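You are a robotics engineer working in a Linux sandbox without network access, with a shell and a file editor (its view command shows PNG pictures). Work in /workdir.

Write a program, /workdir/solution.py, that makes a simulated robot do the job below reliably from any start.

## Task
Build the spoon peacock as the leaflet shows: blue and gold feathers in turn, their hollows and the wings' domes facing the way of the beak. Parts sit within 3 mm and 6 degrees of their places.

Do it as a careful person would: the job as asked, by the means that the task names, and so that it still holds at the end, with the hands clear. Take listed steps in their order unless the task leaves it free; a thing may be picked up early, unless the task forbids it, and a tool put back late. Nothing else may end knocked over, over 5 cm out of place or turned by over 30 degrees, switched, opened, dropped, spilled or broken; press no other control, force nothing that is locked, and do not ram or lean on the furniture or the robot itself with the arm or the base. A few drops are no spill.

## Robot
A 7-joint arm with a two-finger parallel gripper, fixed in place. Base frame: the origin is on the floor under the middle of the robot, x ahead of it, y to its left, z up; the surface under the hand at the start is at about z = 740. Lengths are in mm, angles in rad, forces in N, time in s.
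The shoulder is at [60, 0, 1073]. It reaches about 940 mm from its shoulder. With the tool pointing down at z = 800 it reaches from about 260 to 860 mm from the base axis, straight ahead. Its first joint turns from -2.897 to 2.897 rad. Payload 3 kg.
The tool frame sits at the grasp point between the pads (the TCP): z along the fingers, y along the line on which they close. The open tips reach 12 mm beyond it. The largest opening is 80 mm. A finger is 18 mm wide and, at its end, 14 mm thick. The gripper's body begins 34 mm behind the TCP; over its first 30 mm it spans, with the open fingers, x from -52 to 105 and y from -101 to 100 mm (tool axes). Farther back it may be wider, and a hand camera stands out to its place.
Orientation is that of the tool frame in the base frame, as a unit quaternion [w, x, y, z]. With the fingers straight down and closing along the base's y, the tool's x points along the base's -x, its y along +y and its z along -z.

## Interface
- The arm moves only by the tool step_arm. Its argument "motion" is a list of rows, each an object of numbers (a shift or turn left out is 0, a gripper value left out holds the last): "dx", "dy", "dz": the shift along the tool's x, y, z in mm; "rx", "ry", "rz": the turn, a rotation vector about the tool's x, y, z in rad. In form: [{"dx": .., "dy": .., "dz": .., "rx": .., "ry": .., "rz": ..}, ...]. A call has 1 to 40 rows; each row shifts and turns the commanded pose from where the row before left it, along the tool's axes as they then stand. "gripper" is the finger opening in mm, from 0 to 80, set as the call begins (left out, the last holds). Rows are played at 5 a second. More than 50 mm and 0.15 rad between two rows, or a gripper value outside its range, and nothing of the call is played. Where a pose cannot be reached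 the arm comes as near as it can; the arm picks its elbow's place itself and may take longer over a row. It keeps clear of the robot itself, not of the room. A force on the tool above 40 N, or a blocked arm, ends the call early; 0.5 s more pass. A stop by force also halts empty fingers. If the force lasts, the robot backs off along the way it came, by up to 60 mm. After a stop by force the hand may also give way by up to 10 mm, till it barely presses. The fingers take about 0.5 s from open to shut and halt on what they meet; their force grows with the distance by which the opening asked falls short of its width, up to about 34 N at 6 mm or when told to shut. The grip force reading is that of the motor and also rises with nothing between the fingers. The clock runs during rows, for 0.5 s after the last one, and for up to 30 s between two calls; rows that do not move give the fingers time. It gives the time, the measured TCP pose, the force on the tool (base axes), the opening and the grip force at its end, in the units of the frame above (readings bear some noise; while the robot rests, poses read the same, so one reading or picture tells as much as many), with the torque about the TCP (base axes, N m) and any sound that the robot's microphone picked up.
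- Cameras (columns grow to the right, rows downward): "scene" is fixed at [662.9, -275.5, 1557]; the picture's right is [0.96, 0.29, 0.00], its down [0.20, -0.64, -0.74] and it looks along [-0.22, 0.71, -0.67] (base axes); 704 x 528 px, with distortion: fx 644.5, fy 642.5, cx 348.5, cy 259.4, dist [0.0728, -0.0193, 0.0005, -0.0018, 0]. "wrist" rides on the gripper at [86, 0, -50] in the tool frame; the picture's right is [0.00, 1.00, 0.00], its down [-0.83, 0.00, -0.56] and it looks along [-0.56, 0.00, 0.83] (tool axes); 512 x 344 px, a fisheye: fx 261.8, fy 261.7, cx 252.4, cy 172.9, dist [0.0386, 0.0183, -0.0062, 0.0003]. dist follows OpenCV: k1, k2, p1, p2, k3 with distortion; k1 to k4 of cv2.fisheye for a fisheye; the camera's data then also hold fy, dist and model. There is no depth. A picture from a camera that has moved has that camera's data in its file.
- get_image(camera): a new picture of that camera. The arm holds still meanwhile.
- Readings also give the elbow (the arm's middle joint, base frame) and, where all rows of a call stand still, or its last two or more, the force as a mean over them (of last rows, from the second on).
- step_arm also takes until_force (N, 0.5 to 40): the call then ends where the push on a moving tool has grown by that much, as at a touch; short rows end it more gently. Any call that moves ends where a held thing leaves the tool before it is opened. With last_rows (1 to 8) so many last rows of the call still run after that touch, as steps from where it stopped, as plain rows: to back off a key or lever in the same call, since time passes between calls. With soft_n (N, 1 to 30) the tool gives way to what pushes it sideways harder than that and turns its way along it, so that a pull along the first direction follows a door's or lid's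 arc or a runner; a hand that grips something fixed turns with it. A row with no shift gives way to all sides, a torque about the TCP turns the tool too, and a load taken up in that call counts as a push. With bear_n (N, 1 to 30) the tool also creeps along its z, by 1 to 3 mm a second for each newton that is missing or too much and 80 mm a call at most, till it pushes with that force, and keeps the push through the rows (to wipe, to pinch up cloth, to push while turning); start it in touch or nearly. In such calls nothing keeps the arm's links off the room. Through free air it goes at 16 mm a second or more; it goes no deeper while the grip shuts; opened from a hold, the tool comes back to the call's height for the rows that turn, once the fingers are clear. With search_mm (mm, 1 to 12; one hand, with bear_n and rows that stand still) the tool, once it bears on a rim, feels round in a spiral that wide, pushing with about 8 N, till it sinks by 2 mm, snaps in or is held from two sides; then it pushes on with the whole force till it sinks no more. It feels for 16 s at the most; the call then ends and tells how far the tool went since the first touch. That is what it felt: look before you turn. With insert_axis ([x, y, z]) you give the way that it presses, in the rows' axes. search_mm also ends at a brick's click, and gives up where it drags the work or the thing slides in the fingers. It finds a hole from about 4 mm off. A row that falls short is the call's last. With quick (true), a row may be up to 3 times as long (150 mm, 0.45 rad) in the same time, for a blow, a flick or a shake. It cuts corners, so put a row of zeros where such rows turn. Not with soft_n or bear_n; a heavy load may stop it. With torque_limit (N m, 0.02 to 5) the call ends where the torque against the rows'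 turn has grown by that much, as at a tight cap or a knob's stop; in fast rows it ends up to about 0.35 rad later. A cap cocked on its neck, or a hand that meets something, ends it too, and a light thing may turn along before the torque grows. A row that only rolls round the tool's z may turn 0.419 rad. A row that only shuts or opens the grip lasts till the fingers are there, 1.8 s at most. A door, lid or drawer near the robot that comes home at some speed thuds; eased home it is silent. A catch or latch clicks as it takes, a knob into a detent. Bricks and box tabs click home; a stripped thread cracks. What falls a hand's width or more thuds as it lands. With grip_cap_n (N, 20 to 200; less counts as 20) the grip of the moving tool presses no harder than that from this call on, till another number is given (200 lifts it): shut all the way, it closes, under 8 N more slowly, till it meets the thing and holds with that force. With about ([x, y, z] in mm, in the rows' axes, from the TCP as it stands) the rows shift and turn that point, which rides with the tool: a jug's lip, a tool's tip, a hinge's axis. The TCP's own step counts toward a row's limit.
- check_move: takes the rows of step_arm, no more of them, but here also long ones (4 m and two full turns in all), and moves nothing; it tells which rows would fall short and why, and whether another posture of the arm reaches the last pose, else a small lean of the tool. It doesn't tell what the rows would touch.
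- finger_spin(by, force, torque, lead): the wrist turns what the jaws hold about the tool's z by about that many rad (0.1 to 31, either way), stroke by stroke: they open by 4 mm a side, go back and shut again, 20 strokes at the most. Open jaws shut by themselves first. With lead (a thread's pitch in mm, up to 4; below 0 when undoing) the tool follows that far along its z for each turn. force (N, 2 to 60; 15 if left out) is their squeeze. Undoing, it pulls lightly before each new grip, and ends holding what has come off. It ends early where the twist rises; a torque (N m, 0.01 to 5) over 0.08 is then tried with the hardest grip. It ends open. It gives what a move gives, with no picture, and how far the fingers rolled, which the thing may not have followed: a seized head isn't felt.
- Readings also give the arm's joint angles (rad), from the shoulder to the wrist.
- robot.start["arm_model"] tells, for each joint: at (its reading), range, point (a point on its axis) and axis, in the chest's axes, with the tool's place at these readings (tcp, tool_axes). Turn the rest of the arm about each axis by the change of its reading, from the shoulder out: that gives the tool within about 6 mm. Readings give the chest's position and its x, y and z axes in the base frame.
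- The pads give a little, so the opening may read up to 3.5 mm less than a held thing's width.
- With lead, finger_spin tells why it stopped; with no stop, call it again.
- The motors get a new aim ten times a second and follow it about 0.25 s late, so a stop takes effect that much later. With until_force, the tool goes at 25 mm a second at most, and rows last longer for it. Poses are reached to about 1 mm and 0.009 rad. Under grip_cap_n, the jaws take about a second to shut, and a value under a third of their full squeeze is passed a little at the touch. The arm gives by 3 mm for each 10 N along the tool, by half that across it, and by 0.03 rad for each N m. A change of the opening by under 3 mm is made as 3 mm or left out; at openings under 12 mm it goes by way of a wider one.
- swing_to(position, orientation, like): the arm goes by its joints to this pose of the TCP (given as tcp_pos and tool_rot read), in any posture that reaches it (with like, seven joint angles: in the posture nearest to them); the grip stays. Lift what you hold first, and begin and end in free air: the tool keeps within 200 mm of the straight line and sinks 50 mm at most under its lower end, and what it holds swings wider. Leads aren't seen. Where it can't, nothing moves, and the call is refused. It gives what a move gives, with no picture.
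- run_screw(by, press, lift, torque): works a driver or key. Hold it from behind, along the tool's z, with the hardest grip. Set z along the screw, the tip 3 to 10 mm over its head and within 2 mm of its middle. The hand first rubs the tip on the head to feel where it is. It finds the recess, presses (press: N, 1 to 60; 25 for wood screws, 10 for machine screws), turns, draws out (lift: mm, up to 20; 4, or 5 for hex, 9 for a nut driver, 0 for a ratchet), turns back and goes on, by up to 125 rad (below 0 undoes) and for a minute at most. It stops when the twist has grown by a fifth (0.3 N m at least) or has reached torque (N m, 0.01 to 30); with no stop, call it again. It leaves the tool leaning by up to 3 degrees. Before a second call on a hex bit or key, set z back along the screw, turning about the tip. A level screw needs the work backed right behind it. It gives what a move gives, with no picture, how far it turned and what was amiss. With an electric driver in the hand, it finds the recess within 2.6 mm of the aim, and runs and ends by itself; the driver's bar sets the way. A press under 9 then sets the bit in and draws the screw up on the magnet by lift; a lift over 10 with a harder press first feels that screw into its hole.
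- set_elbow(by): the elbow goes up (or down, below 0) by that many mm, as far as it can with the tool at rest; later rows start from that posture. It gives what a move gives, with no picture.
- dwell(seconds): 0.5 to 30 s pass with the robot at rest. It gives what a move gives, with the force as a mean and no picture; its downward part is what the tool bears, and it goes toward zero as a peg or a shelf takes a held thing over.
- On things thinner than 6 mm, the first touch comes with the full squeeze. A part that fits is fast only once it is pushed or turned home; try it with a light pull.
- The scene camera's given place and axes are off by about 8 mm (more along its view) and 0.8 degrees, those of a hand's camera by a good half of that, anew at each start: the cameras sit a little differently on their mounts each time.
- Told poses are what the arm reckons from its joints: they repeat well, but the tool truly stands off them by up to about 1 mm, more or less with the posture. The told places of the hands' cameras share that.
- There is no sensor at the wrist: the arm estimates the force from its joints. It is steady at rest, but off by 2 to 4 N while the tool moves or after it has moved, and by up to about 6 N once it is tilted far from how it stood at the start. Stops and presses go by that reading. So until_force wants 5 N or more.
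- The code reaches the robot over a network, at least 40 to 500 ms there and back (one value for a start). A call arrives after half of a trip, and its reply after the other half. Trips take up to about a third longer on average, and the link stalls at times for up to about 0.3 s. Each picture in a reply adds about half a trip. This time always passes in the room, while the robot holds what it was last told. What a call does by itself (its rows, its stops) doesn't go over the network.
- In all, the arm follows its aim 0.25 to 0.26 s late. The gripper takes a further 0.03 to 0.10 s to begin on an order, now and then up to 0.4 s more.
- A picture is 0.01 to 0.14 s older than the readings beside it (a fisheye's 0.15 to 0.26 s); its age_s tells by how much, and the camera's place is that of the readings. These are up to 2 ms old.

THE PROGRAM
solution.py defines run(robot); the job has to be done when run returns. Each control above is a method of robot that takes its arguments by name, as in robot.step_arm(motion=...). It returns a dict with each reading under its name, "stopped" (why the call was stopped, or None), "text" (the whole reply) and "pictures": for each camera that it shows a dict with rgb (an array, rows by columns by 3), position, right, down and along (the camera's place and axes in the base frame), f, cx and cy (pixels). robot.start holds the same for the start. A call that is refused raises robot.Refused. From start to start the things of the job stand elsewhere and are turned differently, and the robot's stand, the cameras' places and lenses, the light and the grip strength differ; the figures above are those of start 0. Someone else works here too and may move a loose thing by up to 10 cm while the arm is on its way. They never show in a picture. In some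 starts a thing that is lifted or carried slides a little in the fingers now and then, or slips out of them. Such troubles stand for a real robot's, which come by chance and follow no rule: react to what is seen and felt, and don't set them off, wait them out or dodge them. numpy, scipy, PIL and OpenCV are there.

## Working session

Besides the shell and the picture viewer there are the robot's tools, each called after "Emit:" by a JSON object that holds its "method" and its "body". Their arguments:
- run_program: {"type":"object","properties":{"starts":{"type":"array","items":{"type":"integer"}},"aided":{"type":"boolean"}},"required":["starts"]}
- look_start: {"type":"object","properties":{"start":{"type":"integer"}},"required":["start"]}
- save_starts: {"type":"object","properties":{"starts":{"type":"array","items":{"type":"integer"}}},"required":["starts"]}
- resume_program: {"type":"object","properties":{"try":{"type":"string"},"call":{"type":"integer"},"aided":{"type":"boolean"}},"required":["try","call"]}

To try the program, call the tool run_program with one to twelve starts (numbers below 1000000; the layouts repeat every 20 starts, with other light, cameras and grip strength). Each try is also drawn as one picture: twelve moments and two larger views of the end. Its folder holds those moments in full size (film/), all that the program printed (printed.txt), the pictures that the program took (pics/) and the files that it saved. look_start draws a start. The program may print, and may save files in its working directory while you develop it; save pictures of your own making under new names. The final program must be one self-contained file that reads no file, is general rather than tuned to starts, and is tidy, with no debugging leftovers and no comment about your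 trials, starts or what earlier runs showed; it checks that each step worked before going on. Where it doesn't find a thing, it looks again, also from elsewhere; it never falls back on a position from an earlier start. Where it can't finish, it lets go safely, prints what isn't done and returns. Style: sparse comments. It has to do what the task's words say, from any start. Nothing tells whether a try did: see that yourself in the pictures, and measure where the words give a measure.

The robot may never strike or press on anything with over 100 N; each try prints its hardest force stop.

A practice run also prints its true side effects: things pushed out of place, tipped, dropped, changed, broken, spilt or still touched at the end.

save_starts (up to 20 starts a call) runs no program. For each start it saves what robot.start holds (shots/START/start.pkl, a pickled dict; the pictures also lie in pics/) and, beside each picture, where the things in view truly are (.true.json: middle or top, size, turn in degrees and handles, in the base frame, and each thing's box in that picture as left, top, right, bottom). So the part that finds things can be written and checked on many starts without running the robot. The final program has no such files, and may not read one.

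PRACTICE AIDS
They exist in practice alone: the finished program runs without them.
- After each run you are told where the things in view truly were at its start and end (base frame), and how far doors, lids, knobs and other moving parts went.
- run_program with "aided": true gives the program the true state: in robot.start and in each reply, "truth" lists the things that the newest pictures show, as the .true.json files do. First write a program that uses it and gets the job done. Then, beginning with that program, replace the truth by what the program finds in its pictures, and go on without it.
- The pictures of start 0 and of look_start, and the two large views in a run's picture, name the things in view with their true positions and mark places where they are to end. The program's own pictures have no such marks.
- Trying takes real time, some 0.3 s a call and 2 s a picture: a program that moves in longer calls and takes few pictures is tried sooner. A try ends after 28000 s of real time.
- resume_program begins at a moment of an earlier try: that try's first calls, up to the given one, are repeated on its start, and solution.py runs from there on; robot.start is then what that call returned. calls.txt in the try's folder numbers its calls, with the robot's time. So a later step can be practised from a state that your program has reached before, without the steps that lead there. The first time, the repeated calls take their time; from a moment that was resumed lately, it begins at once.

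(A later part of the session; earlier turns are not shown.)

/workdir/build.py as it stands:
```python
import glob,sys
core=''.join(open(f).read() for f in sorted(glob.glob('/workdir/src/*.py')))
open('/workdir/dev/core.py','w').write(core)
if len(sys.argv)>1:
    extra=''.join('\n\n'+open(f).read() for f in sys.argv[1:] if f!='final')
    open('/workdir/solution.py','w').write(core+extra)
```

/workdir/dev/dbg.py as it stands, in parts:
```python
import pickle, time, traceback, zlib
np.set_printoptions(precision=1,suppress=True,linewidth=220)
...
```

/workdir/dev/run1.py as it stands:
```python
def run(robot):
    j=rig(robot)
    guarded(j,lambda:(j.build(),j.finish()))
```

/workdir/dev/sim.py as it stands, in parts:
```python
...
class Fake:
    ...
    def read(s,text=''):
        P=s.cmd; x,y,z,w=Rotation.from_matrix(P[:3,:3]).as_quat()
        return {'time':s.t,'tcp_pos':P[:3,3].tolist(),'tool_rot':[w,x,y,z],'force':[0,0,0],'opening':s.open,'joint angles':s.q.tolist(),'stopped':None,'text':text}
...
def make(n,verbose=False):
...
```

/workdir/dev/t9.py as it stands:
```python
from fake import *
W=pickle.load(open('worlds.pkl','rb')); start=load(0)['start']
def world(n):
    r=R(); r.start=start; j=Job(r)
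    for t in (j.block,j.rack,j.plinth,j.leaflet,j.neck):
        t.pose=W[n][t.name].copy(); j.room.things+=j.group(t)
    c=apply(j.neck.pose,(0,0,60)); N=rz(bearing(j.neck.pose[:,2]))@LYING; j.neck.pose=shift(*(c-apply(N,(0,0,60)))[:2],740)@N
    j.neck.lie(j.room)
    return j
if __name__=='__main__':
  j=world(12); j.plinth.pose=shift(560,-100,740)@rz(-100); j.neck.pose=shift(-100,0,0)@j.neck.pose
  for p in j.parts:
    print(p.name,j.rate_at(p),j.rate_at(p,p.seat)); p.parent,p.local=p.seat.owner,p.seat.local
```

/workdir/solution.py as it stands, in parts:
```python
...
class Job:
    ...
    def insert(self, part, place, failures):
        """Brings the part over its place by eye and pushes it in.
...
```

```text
Traceback (most recent call last):
  File "solution.py", line 2010, in run
    guarded(j,lambda:(j.build(),j.finish()))
    ~~~~~~~^^^^^^^^^^^^^^^^^^^^^^^^^^^^^^^^^
  File "solution.py", line 2004, in guarded
    j.say(traceback.format_exc()); print('Trace',traceback.format_exc()[-300:])
    ~~~~~^^^^^^^^^^^^^^^^^^^^^^^^
  File "solution.py", line 1889, in say
    def say(*x): print(f"{a.reading['time']:6.1f} c{st['calls']}",*x,file=log,flush=True)
                 ~~~~~^^^^^^^^^^^^^^^^^^^^^^^^^^^^^^^^^^^^^^^^^^^^^^^^^^^^^^^^^^^^^^^^^^^
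TypeError: rig.<locals>.quiet() got an unexpected keyword argument 'file'

start 43: the program crashed; ended at 0 s after 0 calls; force stops 0; side effects: none; picture: runs/025_start43/film.png
truly, at the start (base frame, mm): peacock plinth middle [539.0, 323.0, 780.0], turned 156.0 degrees; tail fan middle [776.0, 90.0, 803.0], turned -48.0 degrees; blue feather middle [416.0, 631.0, 812.0], turned -72.0 degrees; gold feather middle [348.0, 582.0, 812.0], turned -72.0 degrees; blue feather middle [431.0, 583.0, 812.0], turned -72.0 degrees; gold feather middle [363.0, 535.0, 812.0], turned -72.0 degrees; blue feather middle [447.0, 535.0, 812.0], turned -72.0 degrees; gold feather middle [378.0, 487.0, 812.0], turned -72.0 degrees; blue feather middle [462.0, 488.0, 812.0], turned -72.0 degrees; leg tube middle [711.0, 64.0, 777.0], turned -48.0 degrees; leg tube middle [744.0, 27.0, 777.0], turned -48.0 degrees; peacock body middle [687.0, 158.0, 795.0], turned -48.0 degrees; wing middle [587.0, 81.0, 785.0], turned -48.0 degrees; wing middle [624.0, 40.0, 785.0], turned -48.0 degrees; peacock neck middle [699.0, 308.0, 747.0], turned 174.0 degrees; crest middle [662.0, 6.0, 769.0], turned -48.0 degrees
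truly, at the end (base frame, mm): peacock plinth middle [539.0, 323.0, 780.0], turned 156.0 degrees; tail fan middle [776.0, 90.0, 803.0], turned -48.0 degrees; blue feather middle [416.0, 631.0, 812.0], turned -72.0 degrees; gold feather middle [348.0, 582.0, 812.0], turned -72.0 degrees; blue feather middle [431.0, 583.0, 812.0], turned -72.0 degrees; gold feather middle [363.0, 535.0, 812.0], turned -72.0 degrees; blue feather middle [447.0, 535.0, 812.0], turned -72.0 degrees; gold feather middle [378.0, 487.0, 812.0], turned -72.0 degrees; blue feather middle [462.0, 488.0, 812.0], turned -72.0 degrees; leg tube middle [711.0, 64.0, 777.0], turned -48.0 degrees; leg tube middle [744.0, 27.0, 777.0], turned -48.0 degrees; peacock body middle [687.0, 158.0, 795.0], turned -48.0 degrees; wing middle [587.0, 81.0, 785.0], turned -48.0 degrees; wing middle [624.0, 40.0, 785.0], turned -48.0 degrees; peacock neck middle [699.0, 308.0, 747.0], turned 174.0 degrees; crest middle [662.0, 6.0, 769.0], turned -48.0 degrees
Traceback (most recent call last):
  File "solution.py", line 2002, in guarded
    try: f()
         ~^^
  File "solution.py", line 2010, in <lambda>
    guarded(j,lambda:(j.build(),j.finish()))
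                      ~~~~~~~^^
  File "solution.py", line 1846, in build
    if not any(self.attempt(self.set_plinth) for _ in range(6)):
           ~~~^^^^^^^^^^^^^^^^^^^^^^^^^^^^^^^^^^^^^^^^^^^^^^^^^
  File "solution.py", line 1846, in <genexpr>
    if not any(self.attempt(self.set_plinth) for _ in range(6)):
               ~~~~~~~~~~~~^^^^^^^^^^^^^^^^^
  File "solution.py", line 1987, in attempt2
    return attempt(step2,*x,**k)
  File "solution.py", line 1837, in attempt
    self.take_stock()
    ~~~~~~~~~~~~~~~^^
  File "solution.py", line 1328, in take_stock
    pictures = self.survey()
  File "solution.py", line 1931, in g
    say(name,*[getattr(v,'name','') for v in x]); r=f(*x,**k)
    ~~~^^^^^^^^^^^^^^^^^^^^^^^^^^^^^^^^^^^^^^^^^
  File "solution.py", line 1889, in say
    def say(*x): print(f"{a.reading['time']:6.1f} c{st['calls']}",*x,file=log,flush=True)
                 ~~~~~^^^^^^^^^^^^^^^^^^^^^^^^^^^^^^^^^^^^^^^^^^^^^^^^^^^^^^^^^^^^^^^^^^^
TypeError: rig.<locals>.quiet() got an unexpected keyword argument 'file'

During handling of the above exception, another exception occurred:

Traceback (most recent call last):
  File "solution.py", line 2010, in run
    guarded(j,lambda:(j.build(),j.finish()))
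    ~~~~~~~^^^^^^^^^^^^^^^^^^^^^^^^^^^^^^^^^
  File "solution.py", line 2004, in guarded
    j.say(traceback.format_exc()); print('Trace',traceback.format_exc()[-300:])
    ~~~~~^^^^^^^^^^^^^^^^^^^^^^^^
  File "solution.py", line 1889, in say
    def say(*x): print(f"{a.reading['time']:6.1f} c{st['calls']}",*x,file=log,flush=True)
                 ~~~~~^^^^^^^^^^^^^^^^^^^^^^^^^^^^^^^^^^^^^^^^^^^^^^^^^^^^^^^^^^^^^^^^^^^
TypeError: rig.<locals>.quiet() got an unexpected keyword argument 'file'

start 44: the program crashed; ended at 0 s after 0 calls; force stops 0; side effects: none; picture: runs/025_start44/film.png
truly, at the start (base frame, mm): peacock plinth middle [421.0, 546.0, 780.0], turned 17.0 degrees; tail fan middle [678.0, 270.0, 803.0], turned -51.0 degrees; blue feather middle [158.0, 559.0, 812.0], turned -32.0 degrees; gold feather middle [137.0, 478.0, 812.0], turned -32.0 degrees; blue feather middle [201.0, 533.0, 812.0], turned -32.0 degrees; gold feather middle [180.0, 452.0, 812.0], turned -32.0 degrees; blue feather middle [243.0, 507.0, 812.0], turned -32.0 degrees; gold feather middle [223.0, 426.0, 812.0], turned -32.0 degrees; blue feather middle [286.0, 481.0, 812.0], turned -32.0 degrees; leg tube middle [612.0, 248.0, 777.0], turned -51.0 degrees; leg tube middle [643.0, 209.0, 777.0], turned -51.0 degrees; peacock body middle [593.0, 342.0, 795.0], turned -51.0 degrees; wing middle [489.0, 271.0, 785.0], turned -51.0 degrees; wing middle [524.0, 228.0, 785.0], turned -51.0 degrees; peacock neck middle [336.0, 366.0, 747.0], turned -173.0 degrees; crest middle [559.0, 193.0, 769.0], turned -51.0 degrees
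truly, at the end (base frame, mm): peacock plinth middle [421.0, 546.0, 780.0], turned 17.0 degrees; tail fan middle [678.0, 270.0, 803.0], turned -51.0 degrees; blue feather middle [158.0, 559.0, 812.0], turned -32.0 degrees; gold feather middle [137.0, 478.0, 812.0], turned -32.0 degrees; blue feather middle [201.0, 533.0, 812.0], turned -32.0 degrees; gold feather middle [180.0, 452.0, 812.0], turned -32.0 degrees; blue feather middle [243.0, 507.0, 812.0], turned -32.0 degrees; gold feather middle [223.0, 426.0, 812.0], turned -32.0 degrees; blue feather middle [286.0, 481.0, 812.0], turned -32.0 degrees; leg tube middle [612.0, 248.0, 777.0], turned -51.0 degrees; leg tube middle [643.0, 209.0, 777.0], turned -51.0 degrees; peacock body middle [593.0, 342.0, 795.0], turned -51.0 degrees; wing middle [489.0, 271.0, 785.0], turned -51.0 degrees; wing middle [524.0, 228.0, 785.0], turned -51.0 degrees; peacock neck middle [336.0, 366.0, 747.0], turned -173.0 degrees; crest middle [559.0, 193.0, 769.0], turned -51.0 degrees
Traceback (most recent call last):
  File "solution.py", line 2002, in guarded
    try: f()
         ~^^
  File "solution.py", line 2010, in <lambda>
    guarded(j,lambda:(j.build(),j.finish()))
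                      ~~~~~~~^^
  File "solution.py", line 1846, in build
    if not any(self.attempt(self.set_plinth) for _ in range(6)):
           ~~~^^^^^^^^^^^^^^^^^^^^^^^^^^^^^^^^^^^^^^^^^^^^^^^^^
  File "solution.py", line 1846, in <genexpr>
    if not any(self.attempt(self.set_plinth) for _ in range(6)):
               ~~~~~~~~~~~~^^^^^^^^^^^^^^^^^
  File "solution.py", line 1987, in attempt2
    return attempt(step2,*x,**k)
  File "solution.py", line 1837, in attempt
    self.take_stock()
    ~~~~~~~~~~~~~~~^^
  File "solution.py", line 1328, in take_stock
    pictures = self.survey()
  File "solution.py", line 1931, in g
    say(name,*[getattr(v,'name','') for v in x]); r=f(*x,**k)
    ~~~^^^^^^^^^^^^^^^^^^^^^^^^^^^^^^^^^^^^^^^^^
  File "solution.py", line 1889, in say
    def say(*x): print(f"{a.reading['time']:6.1f} c{st['calls']}",*x,file=log,flush=True)
                 ~~~~~^^^^^^^^^^^^^^^^^^^^^^^^^^^^^^^^^^^^^^^^^^^^^^^^^^^^^^^^^^^^^^^^^^^
TypeError: rig.<locals>.quiet() got an unexpected keyword argument 'file'

During handling of the above exception, another exception occurred:

Traceback (most recent call last):
  File "solution.py", line 2010, in run
    guarded(j,lambda:(j.build(),j.finish()))
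    ~~~~~~~^^^^^^^^^^^^^^^^^^^^^^^^^^^^^^^^^
  File "solution.py", line 2004, in guarded
    j.say(traceback.format_exc()); print('Trace',traceback.format_exc()[-300:])
    ~~~~~^^^^^^^^^^^^^^^^^^^^^^^^
  File "solution.py", line 1889, in say
    def say(*x): print(f"{a.reading['time']:6.1f} c{st['calls']}",*x,file=log,flush=True)
                 ~~~~~^^^^^^^^^^^^^^^^^^^^^^^^^^^^^^^^^^^^^^^^^^^^^^^^^^^^^^^^^^^^^^^^^^^
TypeError: rig.<locals>.quiet() got an unexpected keyword argument 'file'

start 45: the program crashed; ended at 0 s after 0 calls; force stops 0; side effects: none; picture: runs/025_start45/film.png
truly, at the start (base frame, mm): peacock plinth middle [583.0, -132.0, 780.0], turned 140.0 degrees; tail fan middle [587.0, -429.0, 803.0], turned -69.0 degrees; blue feather middle [517.0, 216.0, 812.0], turned -65.0 degrees; gold feather middle [455.0, 160.0, 812.0], turned -65.0 degrees; blue feather middle [538.0, 171.0, 812.0], turned -65.0 degrees; gold feather middle [476.0, 115.0, 812.0], turned -65.0 degrees; blue feather middle [559.0, 126.0, 812.0], turned -65.0 degrees; gold feather middle [497.0, 69.0, 812.0], turned -65.0 degrees; blue feather middle [580.0, 80.0, 812.0], turned -65.0 degrees; leg tube middle [518.0, -429.0, 777.0], turned -69.0 degrees; leg tube middle [535.0, -475.0, 777.0], turned -69.0 degrees; peacock body middle [529.0, -333.0, 795.0], turned -69.0 degrees; wing middle [409.0, -368.0, 785.0], turned -69.0 degrees; wing middle [428.0, -420.0, 785.0], turned -69.0 degrees; peacock neck middle [410.0, -222.0, 747.0], turned -60.0 degrees; crest middle [450.0, -465.0, 769.0], turned -69.0 degrees
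truly, at the end (base frame, mm): peacock plinth middle [583.0, -132.0, 780.0], turned 140.0 degrees; tail fan middle [587.0, -429.0, 803.0], turned -69.0 degrees; blue feather middle [517.0, 216.0, 812.0], turned -65.0 degrees; gold feather middle [455.0, 160.0, 812.0], turned -65.0 degrees; blue feather middle [538.0, 171.0, 812.0], turned -65.0 degrees; gold feather middle [476.0, 115.0, 812.0], turned -65.0 degrees; blue feather middle [559.0, 126.0, 812.0], turned -65.0 degrees; gold feather middle [497.0, 69.0, 812.0], turned -65.0 degrees; blue feather middle [580.0, 80.0, 812.0], turned -65.0 degrees; leg tube middle [518.0, -429.0, 777.0], turned -69.0 degrees; leg tube middle [535.0, -475.0, 777.0], turned -69.0 degrees; peacock body middle [529.0, -333.0, 795.0], turned -69.0 degrees; wing middle [409.0, -368.0, 785.0], turned -69.0 degrees; wing middle [428.0, -420.0, 785.0], turned -69.0 degrees; peacock neck middle [410.0, -222.0, 747.0], turned -60.0 degrees; crest middle [450.0, -465.0, 769.0], turned -69.0 degrees
Traceback (most recent call last):
  File "solution.py", line 2002, in guarded
    try: f()
         ~^^
  File "solution.py", line 2010, in <lambda>
    guarded(j,lambda:(j.build(),j.finish()))
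                      ~~~~~~~^^
  File "solution.py", line 1846, in build
    if not any(self.attempt(self.set_plinth) for _ in range(6)):
           ~~~^^^^^^^^^^^^^^^^^^^^^^^^^^^^^^^^^^^^^^^^^^^^^^^^^
  File "solution.py", line 1846, in <genexpr>
    if not any(self.attempt(self.set_plinth) for _ in range(6)):
               ~~~~~~~~~~~~^^^^^^^^^^^^^^^^^
  File "solution.py", line 1987, in attempt2
    return attempt(step2,*x,**k)
  File "solution.py", line 1837, in attempt
    self.take_stock()
    ~~~~~~~~~~~~~~~^^
  File "solution.py", line 1328, in take_stock
    pictures = self.survey()
  File "solution.py", line 1931, in g
    say(name,*[getattr(v,'name','') for v in x]); r=f(*x,**k)
    ~~~^^^^^^^^^^^^^^^^^^^^^^^^^^^^^^^^^^^^^^^^^
  File "solution.py", line 1889, in say
    def say(*x): print(f"{a.reading['time']:6.1f} c{st['calls']}",*x,file=log,flush=True)
                 ~~~~~^^^^^^^^^^^^^^^^^^^^^^^^^^^^^^^^^^^^^^^^^^^^^^^^^^^^^^^^^^^^^^^^^^^
TypeError: rig.<locals>.quiet() got an unexpected keyword argument 'file'

During handling of the above exception, another exception occurred:

Traceback (most recent call last):
  File "solution.py", line 2010, in run
    guarded(j,lambda:(j.build(),j.finish()))
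    ~~~~~~~^^^^^^^^^^^^^^^^^^^^^^^^^^^^^^^^^
  File "solution.py", line 2004, in guarded
    j.say(traceback.format_exc()); print('Trace',traceback.format_exc()[-300:])
    ~~~~~^^^^^^^^^^^^^^^^^^^^^^^^
  File "solution.py", line 1889, in say
    def say(*x): print(f"{a.reading['time']:6.1f} c{st['calls']}",*x,file=log,flush=True)
                 ~~~~~^^^^^^^^^^^^^^^^^^^^^^^^^^^^^^^^^^^^^^^^^^^^^^^^^^^^^^^^^^^^^^^^^^^
TypeError: rig.<locals>.quiet() got an unexpected keyword argument 'file'

start 46: the program crashed; ended at 0 s after 0 calls; force stops 0; side effects: none; picture: runs/025_start46/film.png
truly, at the start (base frame, mm): peacock plinth middle [507.0, 480.0, 780.0], turned 86.0 degrees; tail fan middle [728.0, 308.0, 803.0], turned -22.0 degrees; blue feather middle [195.0, 538.0, 812.0], turned -39.0 degrees; gold feather middle [164.0, 460.0, 812.0], turned -39.0 degrees; blue feather middle [234.0, 506.0, 812.0], turned -39.0 degrees; gold feather middle [203.0, 428.0, 812.0], turned -39.0 degrees; blue feather middle [273.0, 475.0, 812.0], turned -39.0 degrees; gold feather middle [242.0, 397.0, 812.0], turned -39.0 degrees; blue feather middle [312.0, 443.0, 812.0], turned -39.0 degrees; leg tube middle [680.0, 257.0, 777.0], turned -22.0 degrees; leg tube middle [727.0, 239.0, 777.0], turned -22.0 degrees; peacock body middle [618.0, 330.0, 795.0], turned -22.0 degrees; wing middle [562.0, 218.0, 785.0], turned -22.0 degrees; wing middle [614.0, 197.0, 785.0], turned -22.0 degrees; peacock neck middle [388.0, 144.0, 747.0], turned 47.0 degrees; crest middle [662.0, 183.0, 769.0], turned -22.0 degrees
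truly, at the end (base frame, mm): peacock plinth middle [507.0, 480.0, 780.0], turned 86.0 degrees; tail fan middle [728.0, 308.0, 803.0], turned -22.0 degrees; blue feather middle [195.0, 538.0, 812.0], turned -39.0 degrees; gold feather middle [164.0, 460.0, 812.0], turned -39.0 degrees; blue feather middle [234.0, 506.0, 812.0], turned -39.0 degrees; gold feather middle [203.0, 428.0, 812.0], turned -39.0 degrees; blue feather middle [273.0, 475.0, 812.0], turned -39.0 degrees; gold feather middle [242.0, 397.0, 812.0], turned -39.0 degrees; blue feather middle [312.0, 443.0, 812.0], turned -39.0 degrees; leg tube middle [680.0, 257.0, 777.0], turned -22.0 degrees; leg tube middle [727.0, 239.0, 777.0], turned -22.0 degrees; peacock body middle [618.0, 330.0, 795.0], turned -22.0 degrees; wing middle [562.0, 218.0, 785.0], turned -22.0 degrees; wing middle [614.0, 197.0, 785.0], turned -22.0 degrees; peacock neck middle [388.0, 144.0, 747.0], turned 47.0 degrees; crest middle [662.0, 183.0, 769.0], turned -22.0 degrees
Traceback (most recent call last):
  File "solution.py", line 2002, in guarded
    try: f()
         ~^^
  File "solution.py", line 2010, in <lambda>
    guarded(j,lambda:(j.build(),j.finish()))
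                      ~~~~~~~^^
  File "solution.py", line 1846, in build
    if not any(self.attempt(self.set_plinth) for _ in range(6)):
           ~~~^^^^^^^^^^^^^^^^^^^^^^^^^^^^^^^^^^^^^^^^^^^^^^^^^
  File "solution.py", line 1846, in <genexpr>
    if not any(self.attempt(self.set_plinth) for _ in range(6)):
               ~~~~~~~~~~~~^^^^^^^^^^^^^^^^^
  File "solution.py", line 1987, in attempt2
    return attempt(step2,*x,**k)
  File "solution.py", line 1837, in attempt
    self.take_stock()
    ~~~~~~~~~~~~~~~^^
  File "solution.py", line 1328, in take_stock
    pictures = self.survey()
  File "solution.py", line 1931, in g
    say(name,*[getattr(v,'name','') for v in x]); r=f(*x,**k)
    ~~~^^^^^^^^^^^^^^^^^^^^^^^^^^^^^^^^^^^^^^^^^
  File "solution.py", line 1889, in say
    def say(*x): print(f"{a.reading['time']:6.1f} c{st['calls']}",*x,file=log,flush=True)
                 ~~~~~^^^^^^^^^^^^^^^^^^^^^^^^^^^^^^^^^^^^^^^^^^^^^^^^^^^^^^^^^^^^^^^^^^^
TypeError: rig.<locals>.quiet() got an unexpected keyword argument 'file'

During handling of the above exception, another exception occurred:

Traceback (most recent call last):
  File "solution.py", line 2010, in run
    guarded(j,lambda:(j.build(),j.finish()))
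    ~~~~~~~^^^^^^^^^^^^^^^^^^^^^^^^^^^^^^^^^
  File "solution.py", line 2004, in guarded
    j.say(traceback.format_exc()); print('Trace',traceback.format_exc()[-300:])
    ~~~~~^^^^^^^^^^^^^^^^^^^^^^^^
  File "solution.py", line 1889, in say
    def say(*x): print(f"{a.reading['time']:6.1f} c{st['calls']}",*x,file=log,flush=True)
                 ~~~~~^^^^^^^^^^^^^^^^^^^^^^^^^^^^^^^^^^^^^^^^^^^^^^^^^^^^^^^^^^^^^^^^^^^
TypeError: rig.<locals>.quiet() got an unexpected keyword argument 'file'

start 47: the program crashed; ended at 0 s after 0 calls; force stops 0; side effects: none; picture: runs/025_start47/film.png
truly, at the start (base frame, mm): peacock plinth middle [604.0, 356.0, 780.0], turned -69.0 degrees; tail fan middle [885.0, 270.0, 803.0], turned -28.0 degrees; blue feather middle [380.0, 667.0, 812.0], turned -36.0 degrees; gold feather middle [353.0, 588.0, 812.0], turned -36.0 degrees; blue feather middle [420.0, 638.0, 812.0], turned -36.0 degrees; gold feather middle [394.0, 559.0, 812.0], turned -36.0 degrees; blue feather middle [461.0, 609.0, 812.0], turned -36.0 degrees; gold feather middle [434.0, 529.0, 812.0], turned -36.0 degrees; blue feather middle [501.0, 580.0, 812.0], turned -36.0 degrees; leg tube middle [833.0, 225.0, 777.0], turned -28.0 degrees; leg tube middle [877.0, 201.0, 777.0], turned -28.0 degrees; peacock body middle [779.0, 304.0, 795.0], turned -28.0 degrees; wing middle [711.0, 198.0, 785.0], turned -28.0 degrees; wing middle [760.0, 172.0, 785.0], turned -28.0 degrees; peacock neck middle [594.0, 186.0, 747.0], turned -129.0 degrees; crest middle [806.0, 153.0, 769.0], turned -28.0 degrees
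truly, at the end (base frame, mm): peacock plinth middle [604.0, 356.0, 780.0], turned -69.0 degrees; tail fan middle [885.0, 270.0, 803.0], turned -28.0 degrees; blue feather middle [380.0, 667.0, 812.0], turned -36.0 degrees; gold feather middle [353.0, 588.0, 812.0], turned -36.0 degrees; blue feather middle [420.0, 638.0, 812.0], turned -36.0 degrees; gold feather middle [394.0, 559.0, 812.0], turned -36.0 degrees; blue feather middle [461.0, 609.0, 812.0], turned -36.0 degrees; gold feather middle [434.0, 529.0, 812.0], turned -36.0 degrees; blue feather middle [501.0, 580.0, 812.0], turned -36.0 degrees; leg tube middle [833.0, 225.0, 777.0], turned -28.0 degrees; leg tube middle [877.0, 201.0, 777.0], turned -28.0 degrees; peacock body middle [779.0, 304.0, 795.0], turned -28.0 degrees; wing middle [711.0, 198.0, 785.0], turned -28.0 degrees; wing middle [760.0, 172.0, 785.0], turned -28.0 degrees; peacock neck middle [594.0, 186.0, 747.0], turned -129.0 degrees; crest middle [806.0, 153.0, 769.0], turned -28.0 degrees
Traceback (most recent call last):
  File "solution.py", line 2002, in guarded
    try: f()
         ~^^
  File "solution.py", line 2010, in <lambda>
    guarded(j,lambda:(j.build(),j.finish()))
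                      ~~~~~~~^^
  File "solution.py", line 1846, in build
    if not any(self.attempt(self.set_plinth) for _ in range(6)):
           ~~~^^^^^^^^^^^^^^^^^^^^^^^^^^^^^^^^^^^^^^^^^^^^^^^^^
  File "solution.py", line 1846, in <genexpr>
    if not any(self.attempt(self.set_plinth) for _ in range(6)):
               ~~~~~~~~~~~~^^^^^^^^^^^^^^^^^
  File "solution.py", line 1987, in attempt2
    return attempt(step2,*x,**k)
  File "solution.py", line 1837, in attempt
    self.take_stock()
    ~~~~~~~~~~~~~~~^^
  File "solution.py", line 1328, in take_stock
    pictures = self.survey()
  File "solution.py", line 1931, in g
    say(name,*[getattr(v,'name','') for v in x]); r=f(*x,**k)
    ~~~^^^^^^^^^^^^^^^^^^^^^^^^^^^^^^^^^^^^^^^^^
  File "solution.py", line 1889, in say
    def say(*x): print(f"{a.reading['time']:6.1f} c{st['calls']}",*x,file=log,flush=True)
                 ~~~~~^^^^^^^^^^^^^^^^^^^^^^^^^^^^^^^^^^^^^^^^^^^^^^^^^^^^^^^^^^^^^^^^^^^
TypeError: rig.<locals>.quiet() got an unexpected keyword argument 'file'

During handling of the above exception, another exception occurred:

Traceback (most recent call last):
  File "solution.py", line 2010, in run
    guarded(j,lambda:(j.build(),j.finish()))
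    ~~~~~~~^^^^^^^^^^^^^^^^^^^^^^^^^^^^^^^^^
  File "solution.py", line 2004, in guarded
    j.say(traceback.format_exc()); print('Trace',traceback.format_exc()[-300:])
    ~~~~~^^^^^^^^^^^^^^^^^^^^^^^^
  File "solution.py", line 1889, in say
    def say(*x): print(f"{a.reading['time']:6.1f} c{st['calls']}",*x,file=log,flush=True)
                 ~~~~~^^^^^^^^^^^^^^^^^^^^^^^^^^^^^^^^^^^^^^^^^^^^^^^^^^^^^^^^^^^^^^^^^^^
TypeError: rig.<locals>.quiet() got an unexpected keyword argument 'file'

start 48: the program crashed; ended at 0 s after 0 calls; force stops 0; side effects: none; picture: runs/025_start48/film.png
truly, at the start (base frame, mm): peacock plinth middle [598.0, 406.0, 780.0], turned -108.0 degrees; tail fan middle [810.0, 235.0, 803.0], turned -53.0 degrees; blue feather middle [397.0, 607.0, 812.0], turned -73.0 degrees; gold feather middle [327.0, 560.0, 812.0], turned -73.0 degrees; blue feather middle [411.0, 559.0, 812.0], turned -73.0 degrees; gold feather middle [342.0, 512.0, 812.0], turned -73.0 degrees; blue feather middle [426.0, 512.0, 812.0], turned -73.0 degrees; gold feather middle [357.0, 464.0, 812.0], turned -73.0 degrees; blue feather middle [440.0, 464.0, 812.0], turned -73.0 degrees; leg tube middle [743.0, 215.0, 777.0], turned -53.0 degrees; leg tube middle [773.0, 176.0, 777.0], turned -53.0 degrees; peacock body middle [728.0, 310.0, 795.0], turned -53.0 degrees; wing middle [622.0, 243.0, 785.0], turned -53.0 degrees; wing middle [655.0, 199.0, 785.0], turned -53.0 degrees; peacock neck middle [533.0, 100.0, 747.0], turned -72.0 degrees; crest middle [689.0, 162.0, 769.0], turned -53.0 degrees
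truly, at the end (base frame, mm): peacock plinth middle [598.0, 406.0, 780.0], turned -108.0 degrees; tail fan middle [810.0, 235.0, 803.0], turned -53.0 degrees; blue feather middle [397.0, 607.0, 812.0], turned -73.0 degrees; gold feather middle [327.0, 560.0, 812.0], turned -73.0 degrees; blue feather middle [411.0, 559.0, 812.0], turned -73.0 degrees; gold feather middle [342.0, 512.0, 812.0], turned -73.0 degrees; blue feather middle [426.0, 512.0, 812.0], turned -73.0 degrees; gold feather middle [357.0, 464.0, 812.0], turned -73.0 degrees; blue feather middle [440.0, 464.0, 812.0], turned -73.0 degrees; leg tube middle [743.0, 215.0, 777.0], turned -53.0 degrees; leg tube middle [773.0, 176.0, 777.0], turned -53.0 degrees; peacock body middle [728.0, 310.0, 795.0], turned -53.0 degrees; wing middle [622.0, 243.0, 785.0], turned -53.0 degrees; wing middle [655.0, 199.0, 785.0], turned -53.0 degrees; peacock neck middle [533.0, 100.0, 747.0], turned -72.0 degrees; crest middle [689.0, 162.0, 769.0], turned -53.0 degrees
Traceback (most recent call last):
  File "solution.py", line 2002, in guarded
    try: f()
         ~^^
  File "solution.py", line 2010, in <lambda>
    guarded(j,lambda:(j.build(),j.finish()))
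                      ~~~~~~~^^
  File "solution.py", line 1846, in build
    if not any(self.attempt(self.set_plinth) for _ in range(6)):
           ~~~^^^^^^^^^^^^^^^^^^^^^^^^^^^^^^^^^^^^^^^^^^^^^^^^^
  File "solution.py", line 1846, in <genexpr>
    if not any(self.attempt(self.set_plinth) for _ in range(6)):
               ~~~~~~~~~~~~^^^^^^^^^^^^^^^^^
  File "solution.py", line 1987, in attempt2
    return attempt(step2,*x,**k)
  File "solution.py", line 1837, in attempt
    self.take_stock()
    ~~~~~~~~~~~~~~~^^
  File "solution.py", line 1328, in take_stock
    pictures = self.survey()
  File "solution.py", line 1931, in g
    say(name,*[getattr(v,'name','') for v in x]); r=f(*x,**k)
    ~~~^^^^^^^^^^^^^^^^^^^^^^^^^^^^^^^^^^^^^^^^^
  File "solution.py", line 1889, in say
    def say(*x): print(f"{a.reading['time']:6.1f} c{st['calls']}",*x,file=log,flush=True)
                 ~~~~~^^^^^^^^^^^^^^^^^^^^^^^^^^^^^^^^^^^^^^^^^^^^^^^^^^^^^^^^^^^^^^^^^^^
TypeError: rig.<locals>.quiet() got an unexpected keyword argument 'file'

During handling of the above exception, another exception occurred:

Traceback (most recent call last):
  File "solution.py", line 2010, in run
    guarded(j,lambda:(j.build(),j.finish()))
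    ~~~~~~~^^^^^^^^^^^^^^^^^^^^^^^^^^^^^^^^^
  File "solution.py", line 2004, in guarded
    j.say(traceback.format_exc()); print('Trace',traceback.format_exc()[-300:])
    ~~~~~^^^^^^^^^^^^^^^^^^^^^^^^
  File "solution.py", line 1889, in say
    def say(*x): print(f"{a.reading['time']:6.1f} c{st['calls']}",*x,file=log,flush=True)
                 ~~~~~^^^^^^^^^^^^^^^^^^^^^^^^^^^^^^^^^^^^^^^^^^^^^^^^^^^^^^^^^^^^^^^^^^^
TypeError: rig.<locals>.quiet() got an unexpected keyword argument 'file'

start 49: the program crashed; ended at 0 s after 0 calls; force stops 0; side effects: none; picture: runs/025_start49/film.png
truly, at the start (base frame, mm): peacock plinth middle [625.0, 107.0, 780.0], turned -109.0 degrees; tail fan middle [562.0, -430.0, 803.0], turned -98.0 degrees; blue feather middle [402.0, 163.0, 812.0], turned -53.0 degrees; gold feather middle [353.0, 95.0, 812.0], turned -53.0 degrees; blue feather middle [432.0, 123.0, 812.0], turned -53.0 degrees; gold feather middle [383.0, 55.0, 812.0], turned -53.0 degrees; blue feather middle [462.0, 83.0, 812.0], turned -53.0 degrees; gold feather middle [413.0, 15.0, 812.0], turned -53.0 degrees; blue feather middle [492.0, 43.0, 812.0], turned -53.0 degrees; leg tube middle [501.0, -396.0, 777.0], turned -98.0 degrees; leg tube middle [494.0, -446.0, 777.0], turned -98.0 degrees; peacock body middle [557.0, -318.0, 795.0], turned -98.0 degrees; wing middle [434.0, -291.0, 785.0], turned -98.0 degrees; wing middle [426.0, -346.0, 785.0], turned -98.0 degrees; peacock neck middle [339.0, -436.0, 747.0], turned -145.0 degrees; crest middle [424.0, -396.0, 769.0], turned -98.0 degrees
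truly, at the end (base frame, mm): peacock plinth middle [625.0, 107.0, 780.0], turned -109.0 degrees; tail fan middle [562.0, -430.0, 803.0], turned -98.0 degrees; blue feather middle [402.0, 163.0, 812.0], turned -53.0 degrees; gold feather middle [353.0, 95.0, 812.0], turned -53.0 degrees; blue feather middle [432.0, 123.0, 812.0], turned -53.0 degrees; gold feather middle [383.0, 55.0, 812.0], turned -53.0 degrees; blue feather middle [462.0, 83.0, 812.0], turned -53.0 degrees; gold feather middle [413.0, 15.0, 812.0], turned -53.0 degrees; blue feather middle [492.0, 43.0, 812.0], turned -53.0 degrees; leg tube middle [501.0, -396.0, 777.0], turned -98.0 degrees; leg tube middle [494.0, -446.0, 777.0], turned -98.0 degrees; peacock body middle [557.0, -318.0, 795.0], turned -98.0 degrees; wing middle [434.0, -291.0, 785.0], turned -98.0 degrees; wing middle [426.0, -346.0, 785.0], turned -98.0 degrees; peacock neck middle [339.0, -436.0, 747.0], turned -145.0 degrees; crest middle [424.0, -396.0, 769.0], turned -98.0 degrees
Traceback (most recent call last):
  File "solution.py", line 2002, in guarded
    try: f()
         ~^^
  File "solution.py", line 2010, in <lambda>
    guarded(j,lambda:(j.build(),j.finish()))
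                      ~~~~~~~^^
  File "solution.py", line 1846, in build
    if not any(self.attempt(self.set_plinth) for _ in range(6)):
           ~~~^^^^^^^^^^^^^^^^^^^^^^^^^^^^^^^^^^^^^^^^^^^^^^^^^
  File "solution.py", line 1846, in <genexpr>
    if not any(self.attempt(self.set_plinth) for _ in range(6)):
               ~~~~~~~~~~~~^^^^^^^^^^^^^^^^^
  File "solution.py", line 1987, in attempt2
    return attempt(step2,*x,**k)
  File "solution.py", line 1837, in attempt
    self.take_stock()
    ~~~~~~~~~~~~~~~^^
  File "solution.py", line 1328, in take_stock
    pictures = self.survey()
  File "solution.py", line 1931, in g
    say(name,*[getattr(v,'name','') for v in x]); r=f(*x,**k)
    ~~~^^^^^^^^^^^^^^^^^^^^^^^^^^^^^^^^^^^^^^^^^
  File "solution.py", line 1889, in say
    def say(*x): print(f"{a.reading['time']:6.1f} c{st['calls']}",*x,file=log,flush=True)
                 ~~~~~^^^^^^^^^^^^^^^^^^^^^^^^^^^^^^^^^^^^^^^^^^^^^^^^^^^^^^^^^^^^^^^^^^^
TypeError: rig.<locals>.quiet() got an unexpected keyword argument 'file'

During handling of the above exception, another exception occurred:

Traceback (most recent call last):
  File "solution.py", line 2010, in run
    guarded(j,lambda:(j.build(),j.finish()))
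    ~~~~~~~^^^^^^^^^^^^^^^^^^^^^^^^^^^^^^^^^
  File "solution.py", line 2004, in guarded
    j.say(traceback.format_exc()); print('Trace',traceback.format_exc()[-300:])
    ~~~~~^^^^^^^^^^^^^^^^^^^^^^^^
  File "solution.py", line 1889, in say
    def say(*x): print(f"{a.reading['time']:6.1f} c{st['calls']}",*x,file=log,flush=True)
                 ~~~~~^^^^^^^^^^^^^^^^^^^^^^^^^^^^^^^^^^^^^^^^^^^^^^^^^^^^^^^^^^^^^^^^^^^
TypeError: rig.<locals>.quiet() got an unexpected keyword argument 'file'

start 50: the program crashed; ended at 0 s after 0 calls; force stops 0; side effects: none; picture: runs/025_start50/film.png
truly, at the start (base frame, mm): peacock plinth middle [307.0, 387.0, 780.0], turned -109.0 degrees; tail fan middle [538.0, 209.0, 803.0], turned -46.0 degrees; blue feather middle [217.0, 711.0, 812.0], turned -52.0 degrees; gold feather middle [170.0, 642.0, 812.0], turned -52.0 degrees; blue feather middle [248.0, 672.0, 812.0], turned -52.0 degrees; gold feather middle [201.0, 603.0, 812.0], turned -52.0 degrees; blue feather middle [279.0, 633.0, 812.0], turned -52.0 degrees; gold feather middle [232.0, 563.0, 812.0], turned -52.0 degrees; blue feather middle [310.0, 593.0, 812.0], turned -52.0 degrees; leg tube middle [474.0, 181.0, 777.0], turned -46.0 degrees; leg tube middle [509.0, 145.0, 777.0], turned -46.0 degrees; peacock body middle [447.0, 273.0, 795.0], turned -46.0 degrees; wing middle [350.0, 193.0, 785.0], turned -46.0 degrees; wing middle [389.0, 153.0, 785.0], turned -46.0 degrees; peacock neck middle [716.0, 202.0, 747.0], turned 154.0 degrees; crest middle [427.0, 121.0, 769.0], turned -46.0 degrees
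truly, at the end (base frame, mm): peacock plinth middle [307.0, 387.0, 780.0], turned -109.0 degrees; tail fan middle [538.0, 209.0, 803.0], turned -46.0 degrees; blue feather middle [217.0, 711.0, 812.0], turned -52.0 degrees; gold feather middle [170.0, 642.0, 812.0], turned -52.0 degrees; blue feather middle [248.0, 672.0, 812.0], turned -52.0 degrees; gold feather middle [201.0, 603.0, 812.0], turned -52.0 degrees; blue feather middle [279.0, 633.0, 812.0], turned -52.0 degrees; gold feather middle [232.0, 563.0, 812.0], turned -52.0 degrees; blue feather middle [310.0, 593.0, 812.0], turned -52.0 degrees; leg tube middle [474.0, 181.0, 777.0], turned -46.0 degrees; leg tube middle [509.0, 145.0, 777.0], turned -46.0 degrees; peacock body middle [447.0, 273.0, 795.0], turned -46.0 degrees; wing middle [350.0, 193.0, 785.0], turned -46.0 degrees; wing middle [389.0, 153.0, 785.0], turned -46.0 degrees; peacock neck middle [716.0, 202.0, 747.0], turned 154.0 degrees; crest middle [427.0, 121.0, 769.0], turned -46.0 degrees
Traceback (most recent call last):
  File "solution.py", line 2002, in guarded
    try: f()
         ~^^
  File "solution.py", line 2010, in <lambda>
    guarded(j,lambda:(j.build(),j.finish()))
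                      ~~~~~~~^^
  File "solution.py", line 1846, in build
    if not any(self.attempt(self.set_plinth) for _ in range(6)):
           ~~~^^^^^^^^^^^^^^^^^^^^^^^^^^^^^^^^^^^^^^^^^^^^^^^^^
  File "solution.py", line 1846, in <genexpr>
    if not any(self.attempt(self.set_plinth) for _ in range(6)):
               ~~~~~~~~~~~~^^^^^^^^^^^^^^^^^
  File "solution.py", line 1987, in attempt2
    return attempt(step2,*x,**k)
  File "solution.py", line 1837, in attempt
    self.take_stock()
    ~~~~~~~~~~~~~~~^^
  File "solution.py", line 1328, in take_stock
    pictures = self.survey()
  File "solution.py", line 1931, in g
    say(name,*[getattr(v,'name','') for v in x]); r=f(*x,**k)
    ~~~^^^^^^^^^^^^^^^^^^^^^^^^^^^^^^^^^^^^^^^^^
  File "solution.py", line 1889, in say
    def say(*x): print(f"{a.reading['time']:6.1f} c{st['calls']}",*x,file=log,flush=True)
                 ~~~~~^^^^^^^^^^^^^^^^^^^^^^^^^^^^^^^^^^^^^^^^^^^^^^^^^^^^^^^^^^^^^^^^^^^
TypeError: rig.<locals>.quiet() got an unexpected keyword argument 'file'

During handling of the above exception, another exception occurred:

Traceback (most recent call last):
  File "solution.py", line 2010, in run
    guarded(j,lambda:(j.build(),j.finish()))
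    ~~~~~~~^^^^^^^^^^^^^^^^^^^^^^^^^^^^^^^^^
  File "solution.py", line 2004, in guarded
    j.say(traceback.format_exc()); print('Trace',traceback.format_exc()[-300:])
    ~~~~~^^^^^^^^^^^^^^^^^^^^^^^^
  File "solution.py", line 1889, in say
    def say(*x): print(f"{a.reading['time']:6.1f} c{st['calls']}",*x,file=log,flush=True)
                 ~~~~~^^^^^^^^^^^^^^^^^^^^^^^^^^^^^^^^^^^^^^^^^^^^^^^^^^^^^^^^^^^^^^^^^^^
TypeError: rig.<locals>.quiet() got an unexpected keyword argument 'file'

start 52: the program crashed; ended at 0 s after 0 calls; force stops 0; side effects: none; picture: runs/025_start52/film.png
truly, at the start (base frame, mm): peacock plinth middle [415.0, -124.0, 780.0], turned -59.0 degrees; tail fan middle [528.0, -427.0, 803.0], turned -80.0 degrees; blue feather middle [596.0, 206.0, 812.0], turned -96.0 degrees; gold feather middle [514.0, 189.0, 812.0], turned -96.0 degrees; blue feather middle [591.0, 156.0, 812.0], turned -96.0 degrees; gold feather middle [509.0, 140.0, 812.0], turned -96.0 degrees; blue feather middle [586.0, 106.0, 812.0], turned -96.0 degrees; gold feather middle [504.0, 90.0, 812.0], turned -96.0 degrees; blue feather middle [580.0, 56.0, 812.0], turned -96.0 degrees; leg tube middle [459.0, -413.0, 777.0], turned -80.0 degrees; leg tube middle [468.0, -463.0, 777.0], turned -80.0 degrees; peacock body middle [489.0, -322.0, 795.0], turned -80.0 degrees; wing middle [364.0, -334.0, 785.0], turned -80.0 degrees; wing middle [373.0, -388.0, 785.0], turned -80.0 degrees; peacock neck middle [547.0, -187.0, 747.0], turned 44.0 degrees; crest middle [387.0, -437.0, 769.0], turned -80.0 degrees
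truly, at the end (base frame, mm): peacock plinth middle [415.0, -124.0, 780.0], turned -59.0 degrees; tail fan middle [528.0, -427.0, 803.0], turned -80.0 degrees; blue feather middle [596.0, 206.0, 812.0], turned -96.0 degrees; gold feather middle [514.0, 189.0, 812.0], turned -96.0 degrees; blue feather middle [591.0, 156.0, 812.0], turned -96.0 degrees; gold feather middle [509.0, 140.0, 812.0], turned -96.0 degrees; blue feather middle [586.0, 106.0, 812.0], turned -96.0 degrees; gold feather middle [504.0, 90.0, 812.0], turned -96.0 degrees; blue feather middle [580.0, 56.0, 812.0], turned -96.0 degrees; leg tube middle [459.0, -413.0, 777.0], turned -80.0 degrees; leg tube middle [468.0, -463.0, 777.0], turned -80.0 degrees; peacock body middle [489.0, -322.0, 795.0], turned -80.0 degrees; wing middle [364.0, -334.0, 785.0], turned -80.0 degrees; wing middle [373.0, -388.0, 785.0], turned -80.0 degrees; peacock neck middle [547.0, -187.0, 747.0], turned 44.0 degrees; crest middle [387.0, -437.0, 769.0], turned -80.0 degrees
Traceback (most recent call last):
  File "solution.py", line 2002, in guarded
    try: f()
         ~^^
  File "solution.py", line 2010, in <lambda>
    guarded(j,lambda:(j.build(),j.finish()))
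                      ~~~~~~~^^
  File "solution.py", line 1846, in build
    if not any(self.attempt(self.set_plinth) for _ in range(6)):
           ~~~^^^^^^^^^^^^^^^^^^^^^^^^^^^^^^^^^^^^^^^^^^^^^^^^^
  File "solution.py", line 1846, in <genexpr>
    if not any(self.attempt(self.set_plinth) for _ in range(6)):
               ~~~~~~~~~~~~^^^^^^^^^^^^^^^^^
  File "solution.py", line 1987, in attempt2
    return attempt(step2,*x,**k)
  File "solution.py", line 1837, in attempt
    self.take_stock()
    ~~~~~~~~~~~~~~~^^
  File "solution.py", line 1328, in take_stock
    pictures = self.survey()
  File "solution.py", line 1931, in g
    say(name,*[getattr(v,'name','') for v in x]); r=f(*x,**k)
    ~~~^^^^^^^^^^^^^^^^^^^^^^^^^^^^^^^^^^^^^^^^^
  File "solution.py", line 1889, in say
    def say(*x): print(f"{a.reading['time']:6.1f} c{st['calls']}",*x,file=log,flush=True)
                 ~~~~~^^^^^^^^^^^^^^^^^^^^^^^^^^^^^^^^^^^^^^^^^^^^^^^^^^^^^^^^^^^^^^^^^^^
TypeError: rig.<locals>.quiet() got an unexpected keyword argument 'file'

During handling of the above exception, another exception occurred:

Traceback (most recent call last):
  File "solution.py", line 2010, in run
    guarded(j,lambda:(j.build(),j.finish()))
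    ~~~~~~~^^^^^^^^^^^^^^^^^^^^^^^^^^^^^^^^^
  File "solution.py", line 2004, in guarded
    j.say(traceback.format_exc()); print('Trace',traceback.format_exc()[-300:])
    ~~~~~^^^^^^^^^^^^^^^^^^^^^^^^
  File "solution.py", line 1889, in say
    def say(*x): print(f"{a.reading['time']:6.1f} c{st['calls']}",*x,file=log,flush=True)
                 ~~~~~^^^^^^^^^^^^^^^^^^^^^^^^^^^^^^^^^^^^^^^^^^^^^^^^^^^^^^^^^^^^^^^^^^^
TypeError: rig.<locals>.quiet() got an unexpected keyword argument 'file'
```

```bash
cd /workdir; sed -i "s/def say(\*x): print(f/def say(*x): builtins.print(f/; s/^import pickle, time, traceback, zlib/import pickle, time, traceback, zlib, builtins/; /^    import builtins/d" dev/dbg.py
cat > dev/smoke.py <<'E'
"""Runs the built solution.py with its logging rig on the kinematic stand-in (perfect eye)."""
import sys,os,runpy,time
sys.path.insert(0,'/workdir/dev'); os.chdir('/workdir/dev')
import sim
os.makedirs('/tmp/smoke',exist_ok=True); os.chdir('/tmp/smoke')
import types
m=types.ModuleType('sol'); exec(compile(open('/workdir/solution.py').read(),'solution.py','exec'),m.__dict__)
for k in ('Job','Trouble','Chain'): setattr(sim,k,getattr(m,k))
j=sim.make(int(sys.argv[1]) if len(sys.argv)>1 else 19); rb=j.rb
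rb.get_image=rb.dwell=rb.swing_to=None; rb.Refused=KeyError
look=j.eye.look
def look2(): p=look(); p.tool=j.arm.pose; p.opening=0; return p
j.eye.look=look2
m.Job=lambda robot:j
m.run(rb); print(*j.row); print(open('log.txt').read()[-300:] if os.path.exists('log.txt') else '')
E
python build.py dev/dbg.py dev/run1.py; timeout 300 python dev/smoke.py
```

```text
The peacock is built.
seated 15 real 21 pictures 171
pl fa0 fe0 fe0 fe0 fe0 fe0 fe0 fe0 tu1 tu3 bo2 wi0 wi2 ne6>r ne1 cr0
. 0. 0. 0. 0.]
 758.8 c319    fit [168, 169, 170] plinth 0.90 [0. 0. 0. 0. 0. 0.] body 0.90 [0. 0. 0. 0. 0. 0.] neck 0.90 [0. 0. 0. 0. 0. 0.]
 758.8 c319    fit [168, 169, 170] plinth 0.90 [0. 0. 0. 0. 0. 0.] body 0.90 [0. 0. 0. 0. 0. 0.] neck 0.90 [0. 0. 0. 0. 0. 0.] crest 0.90 [0. 0. 0. 0. 0. 0.]
```

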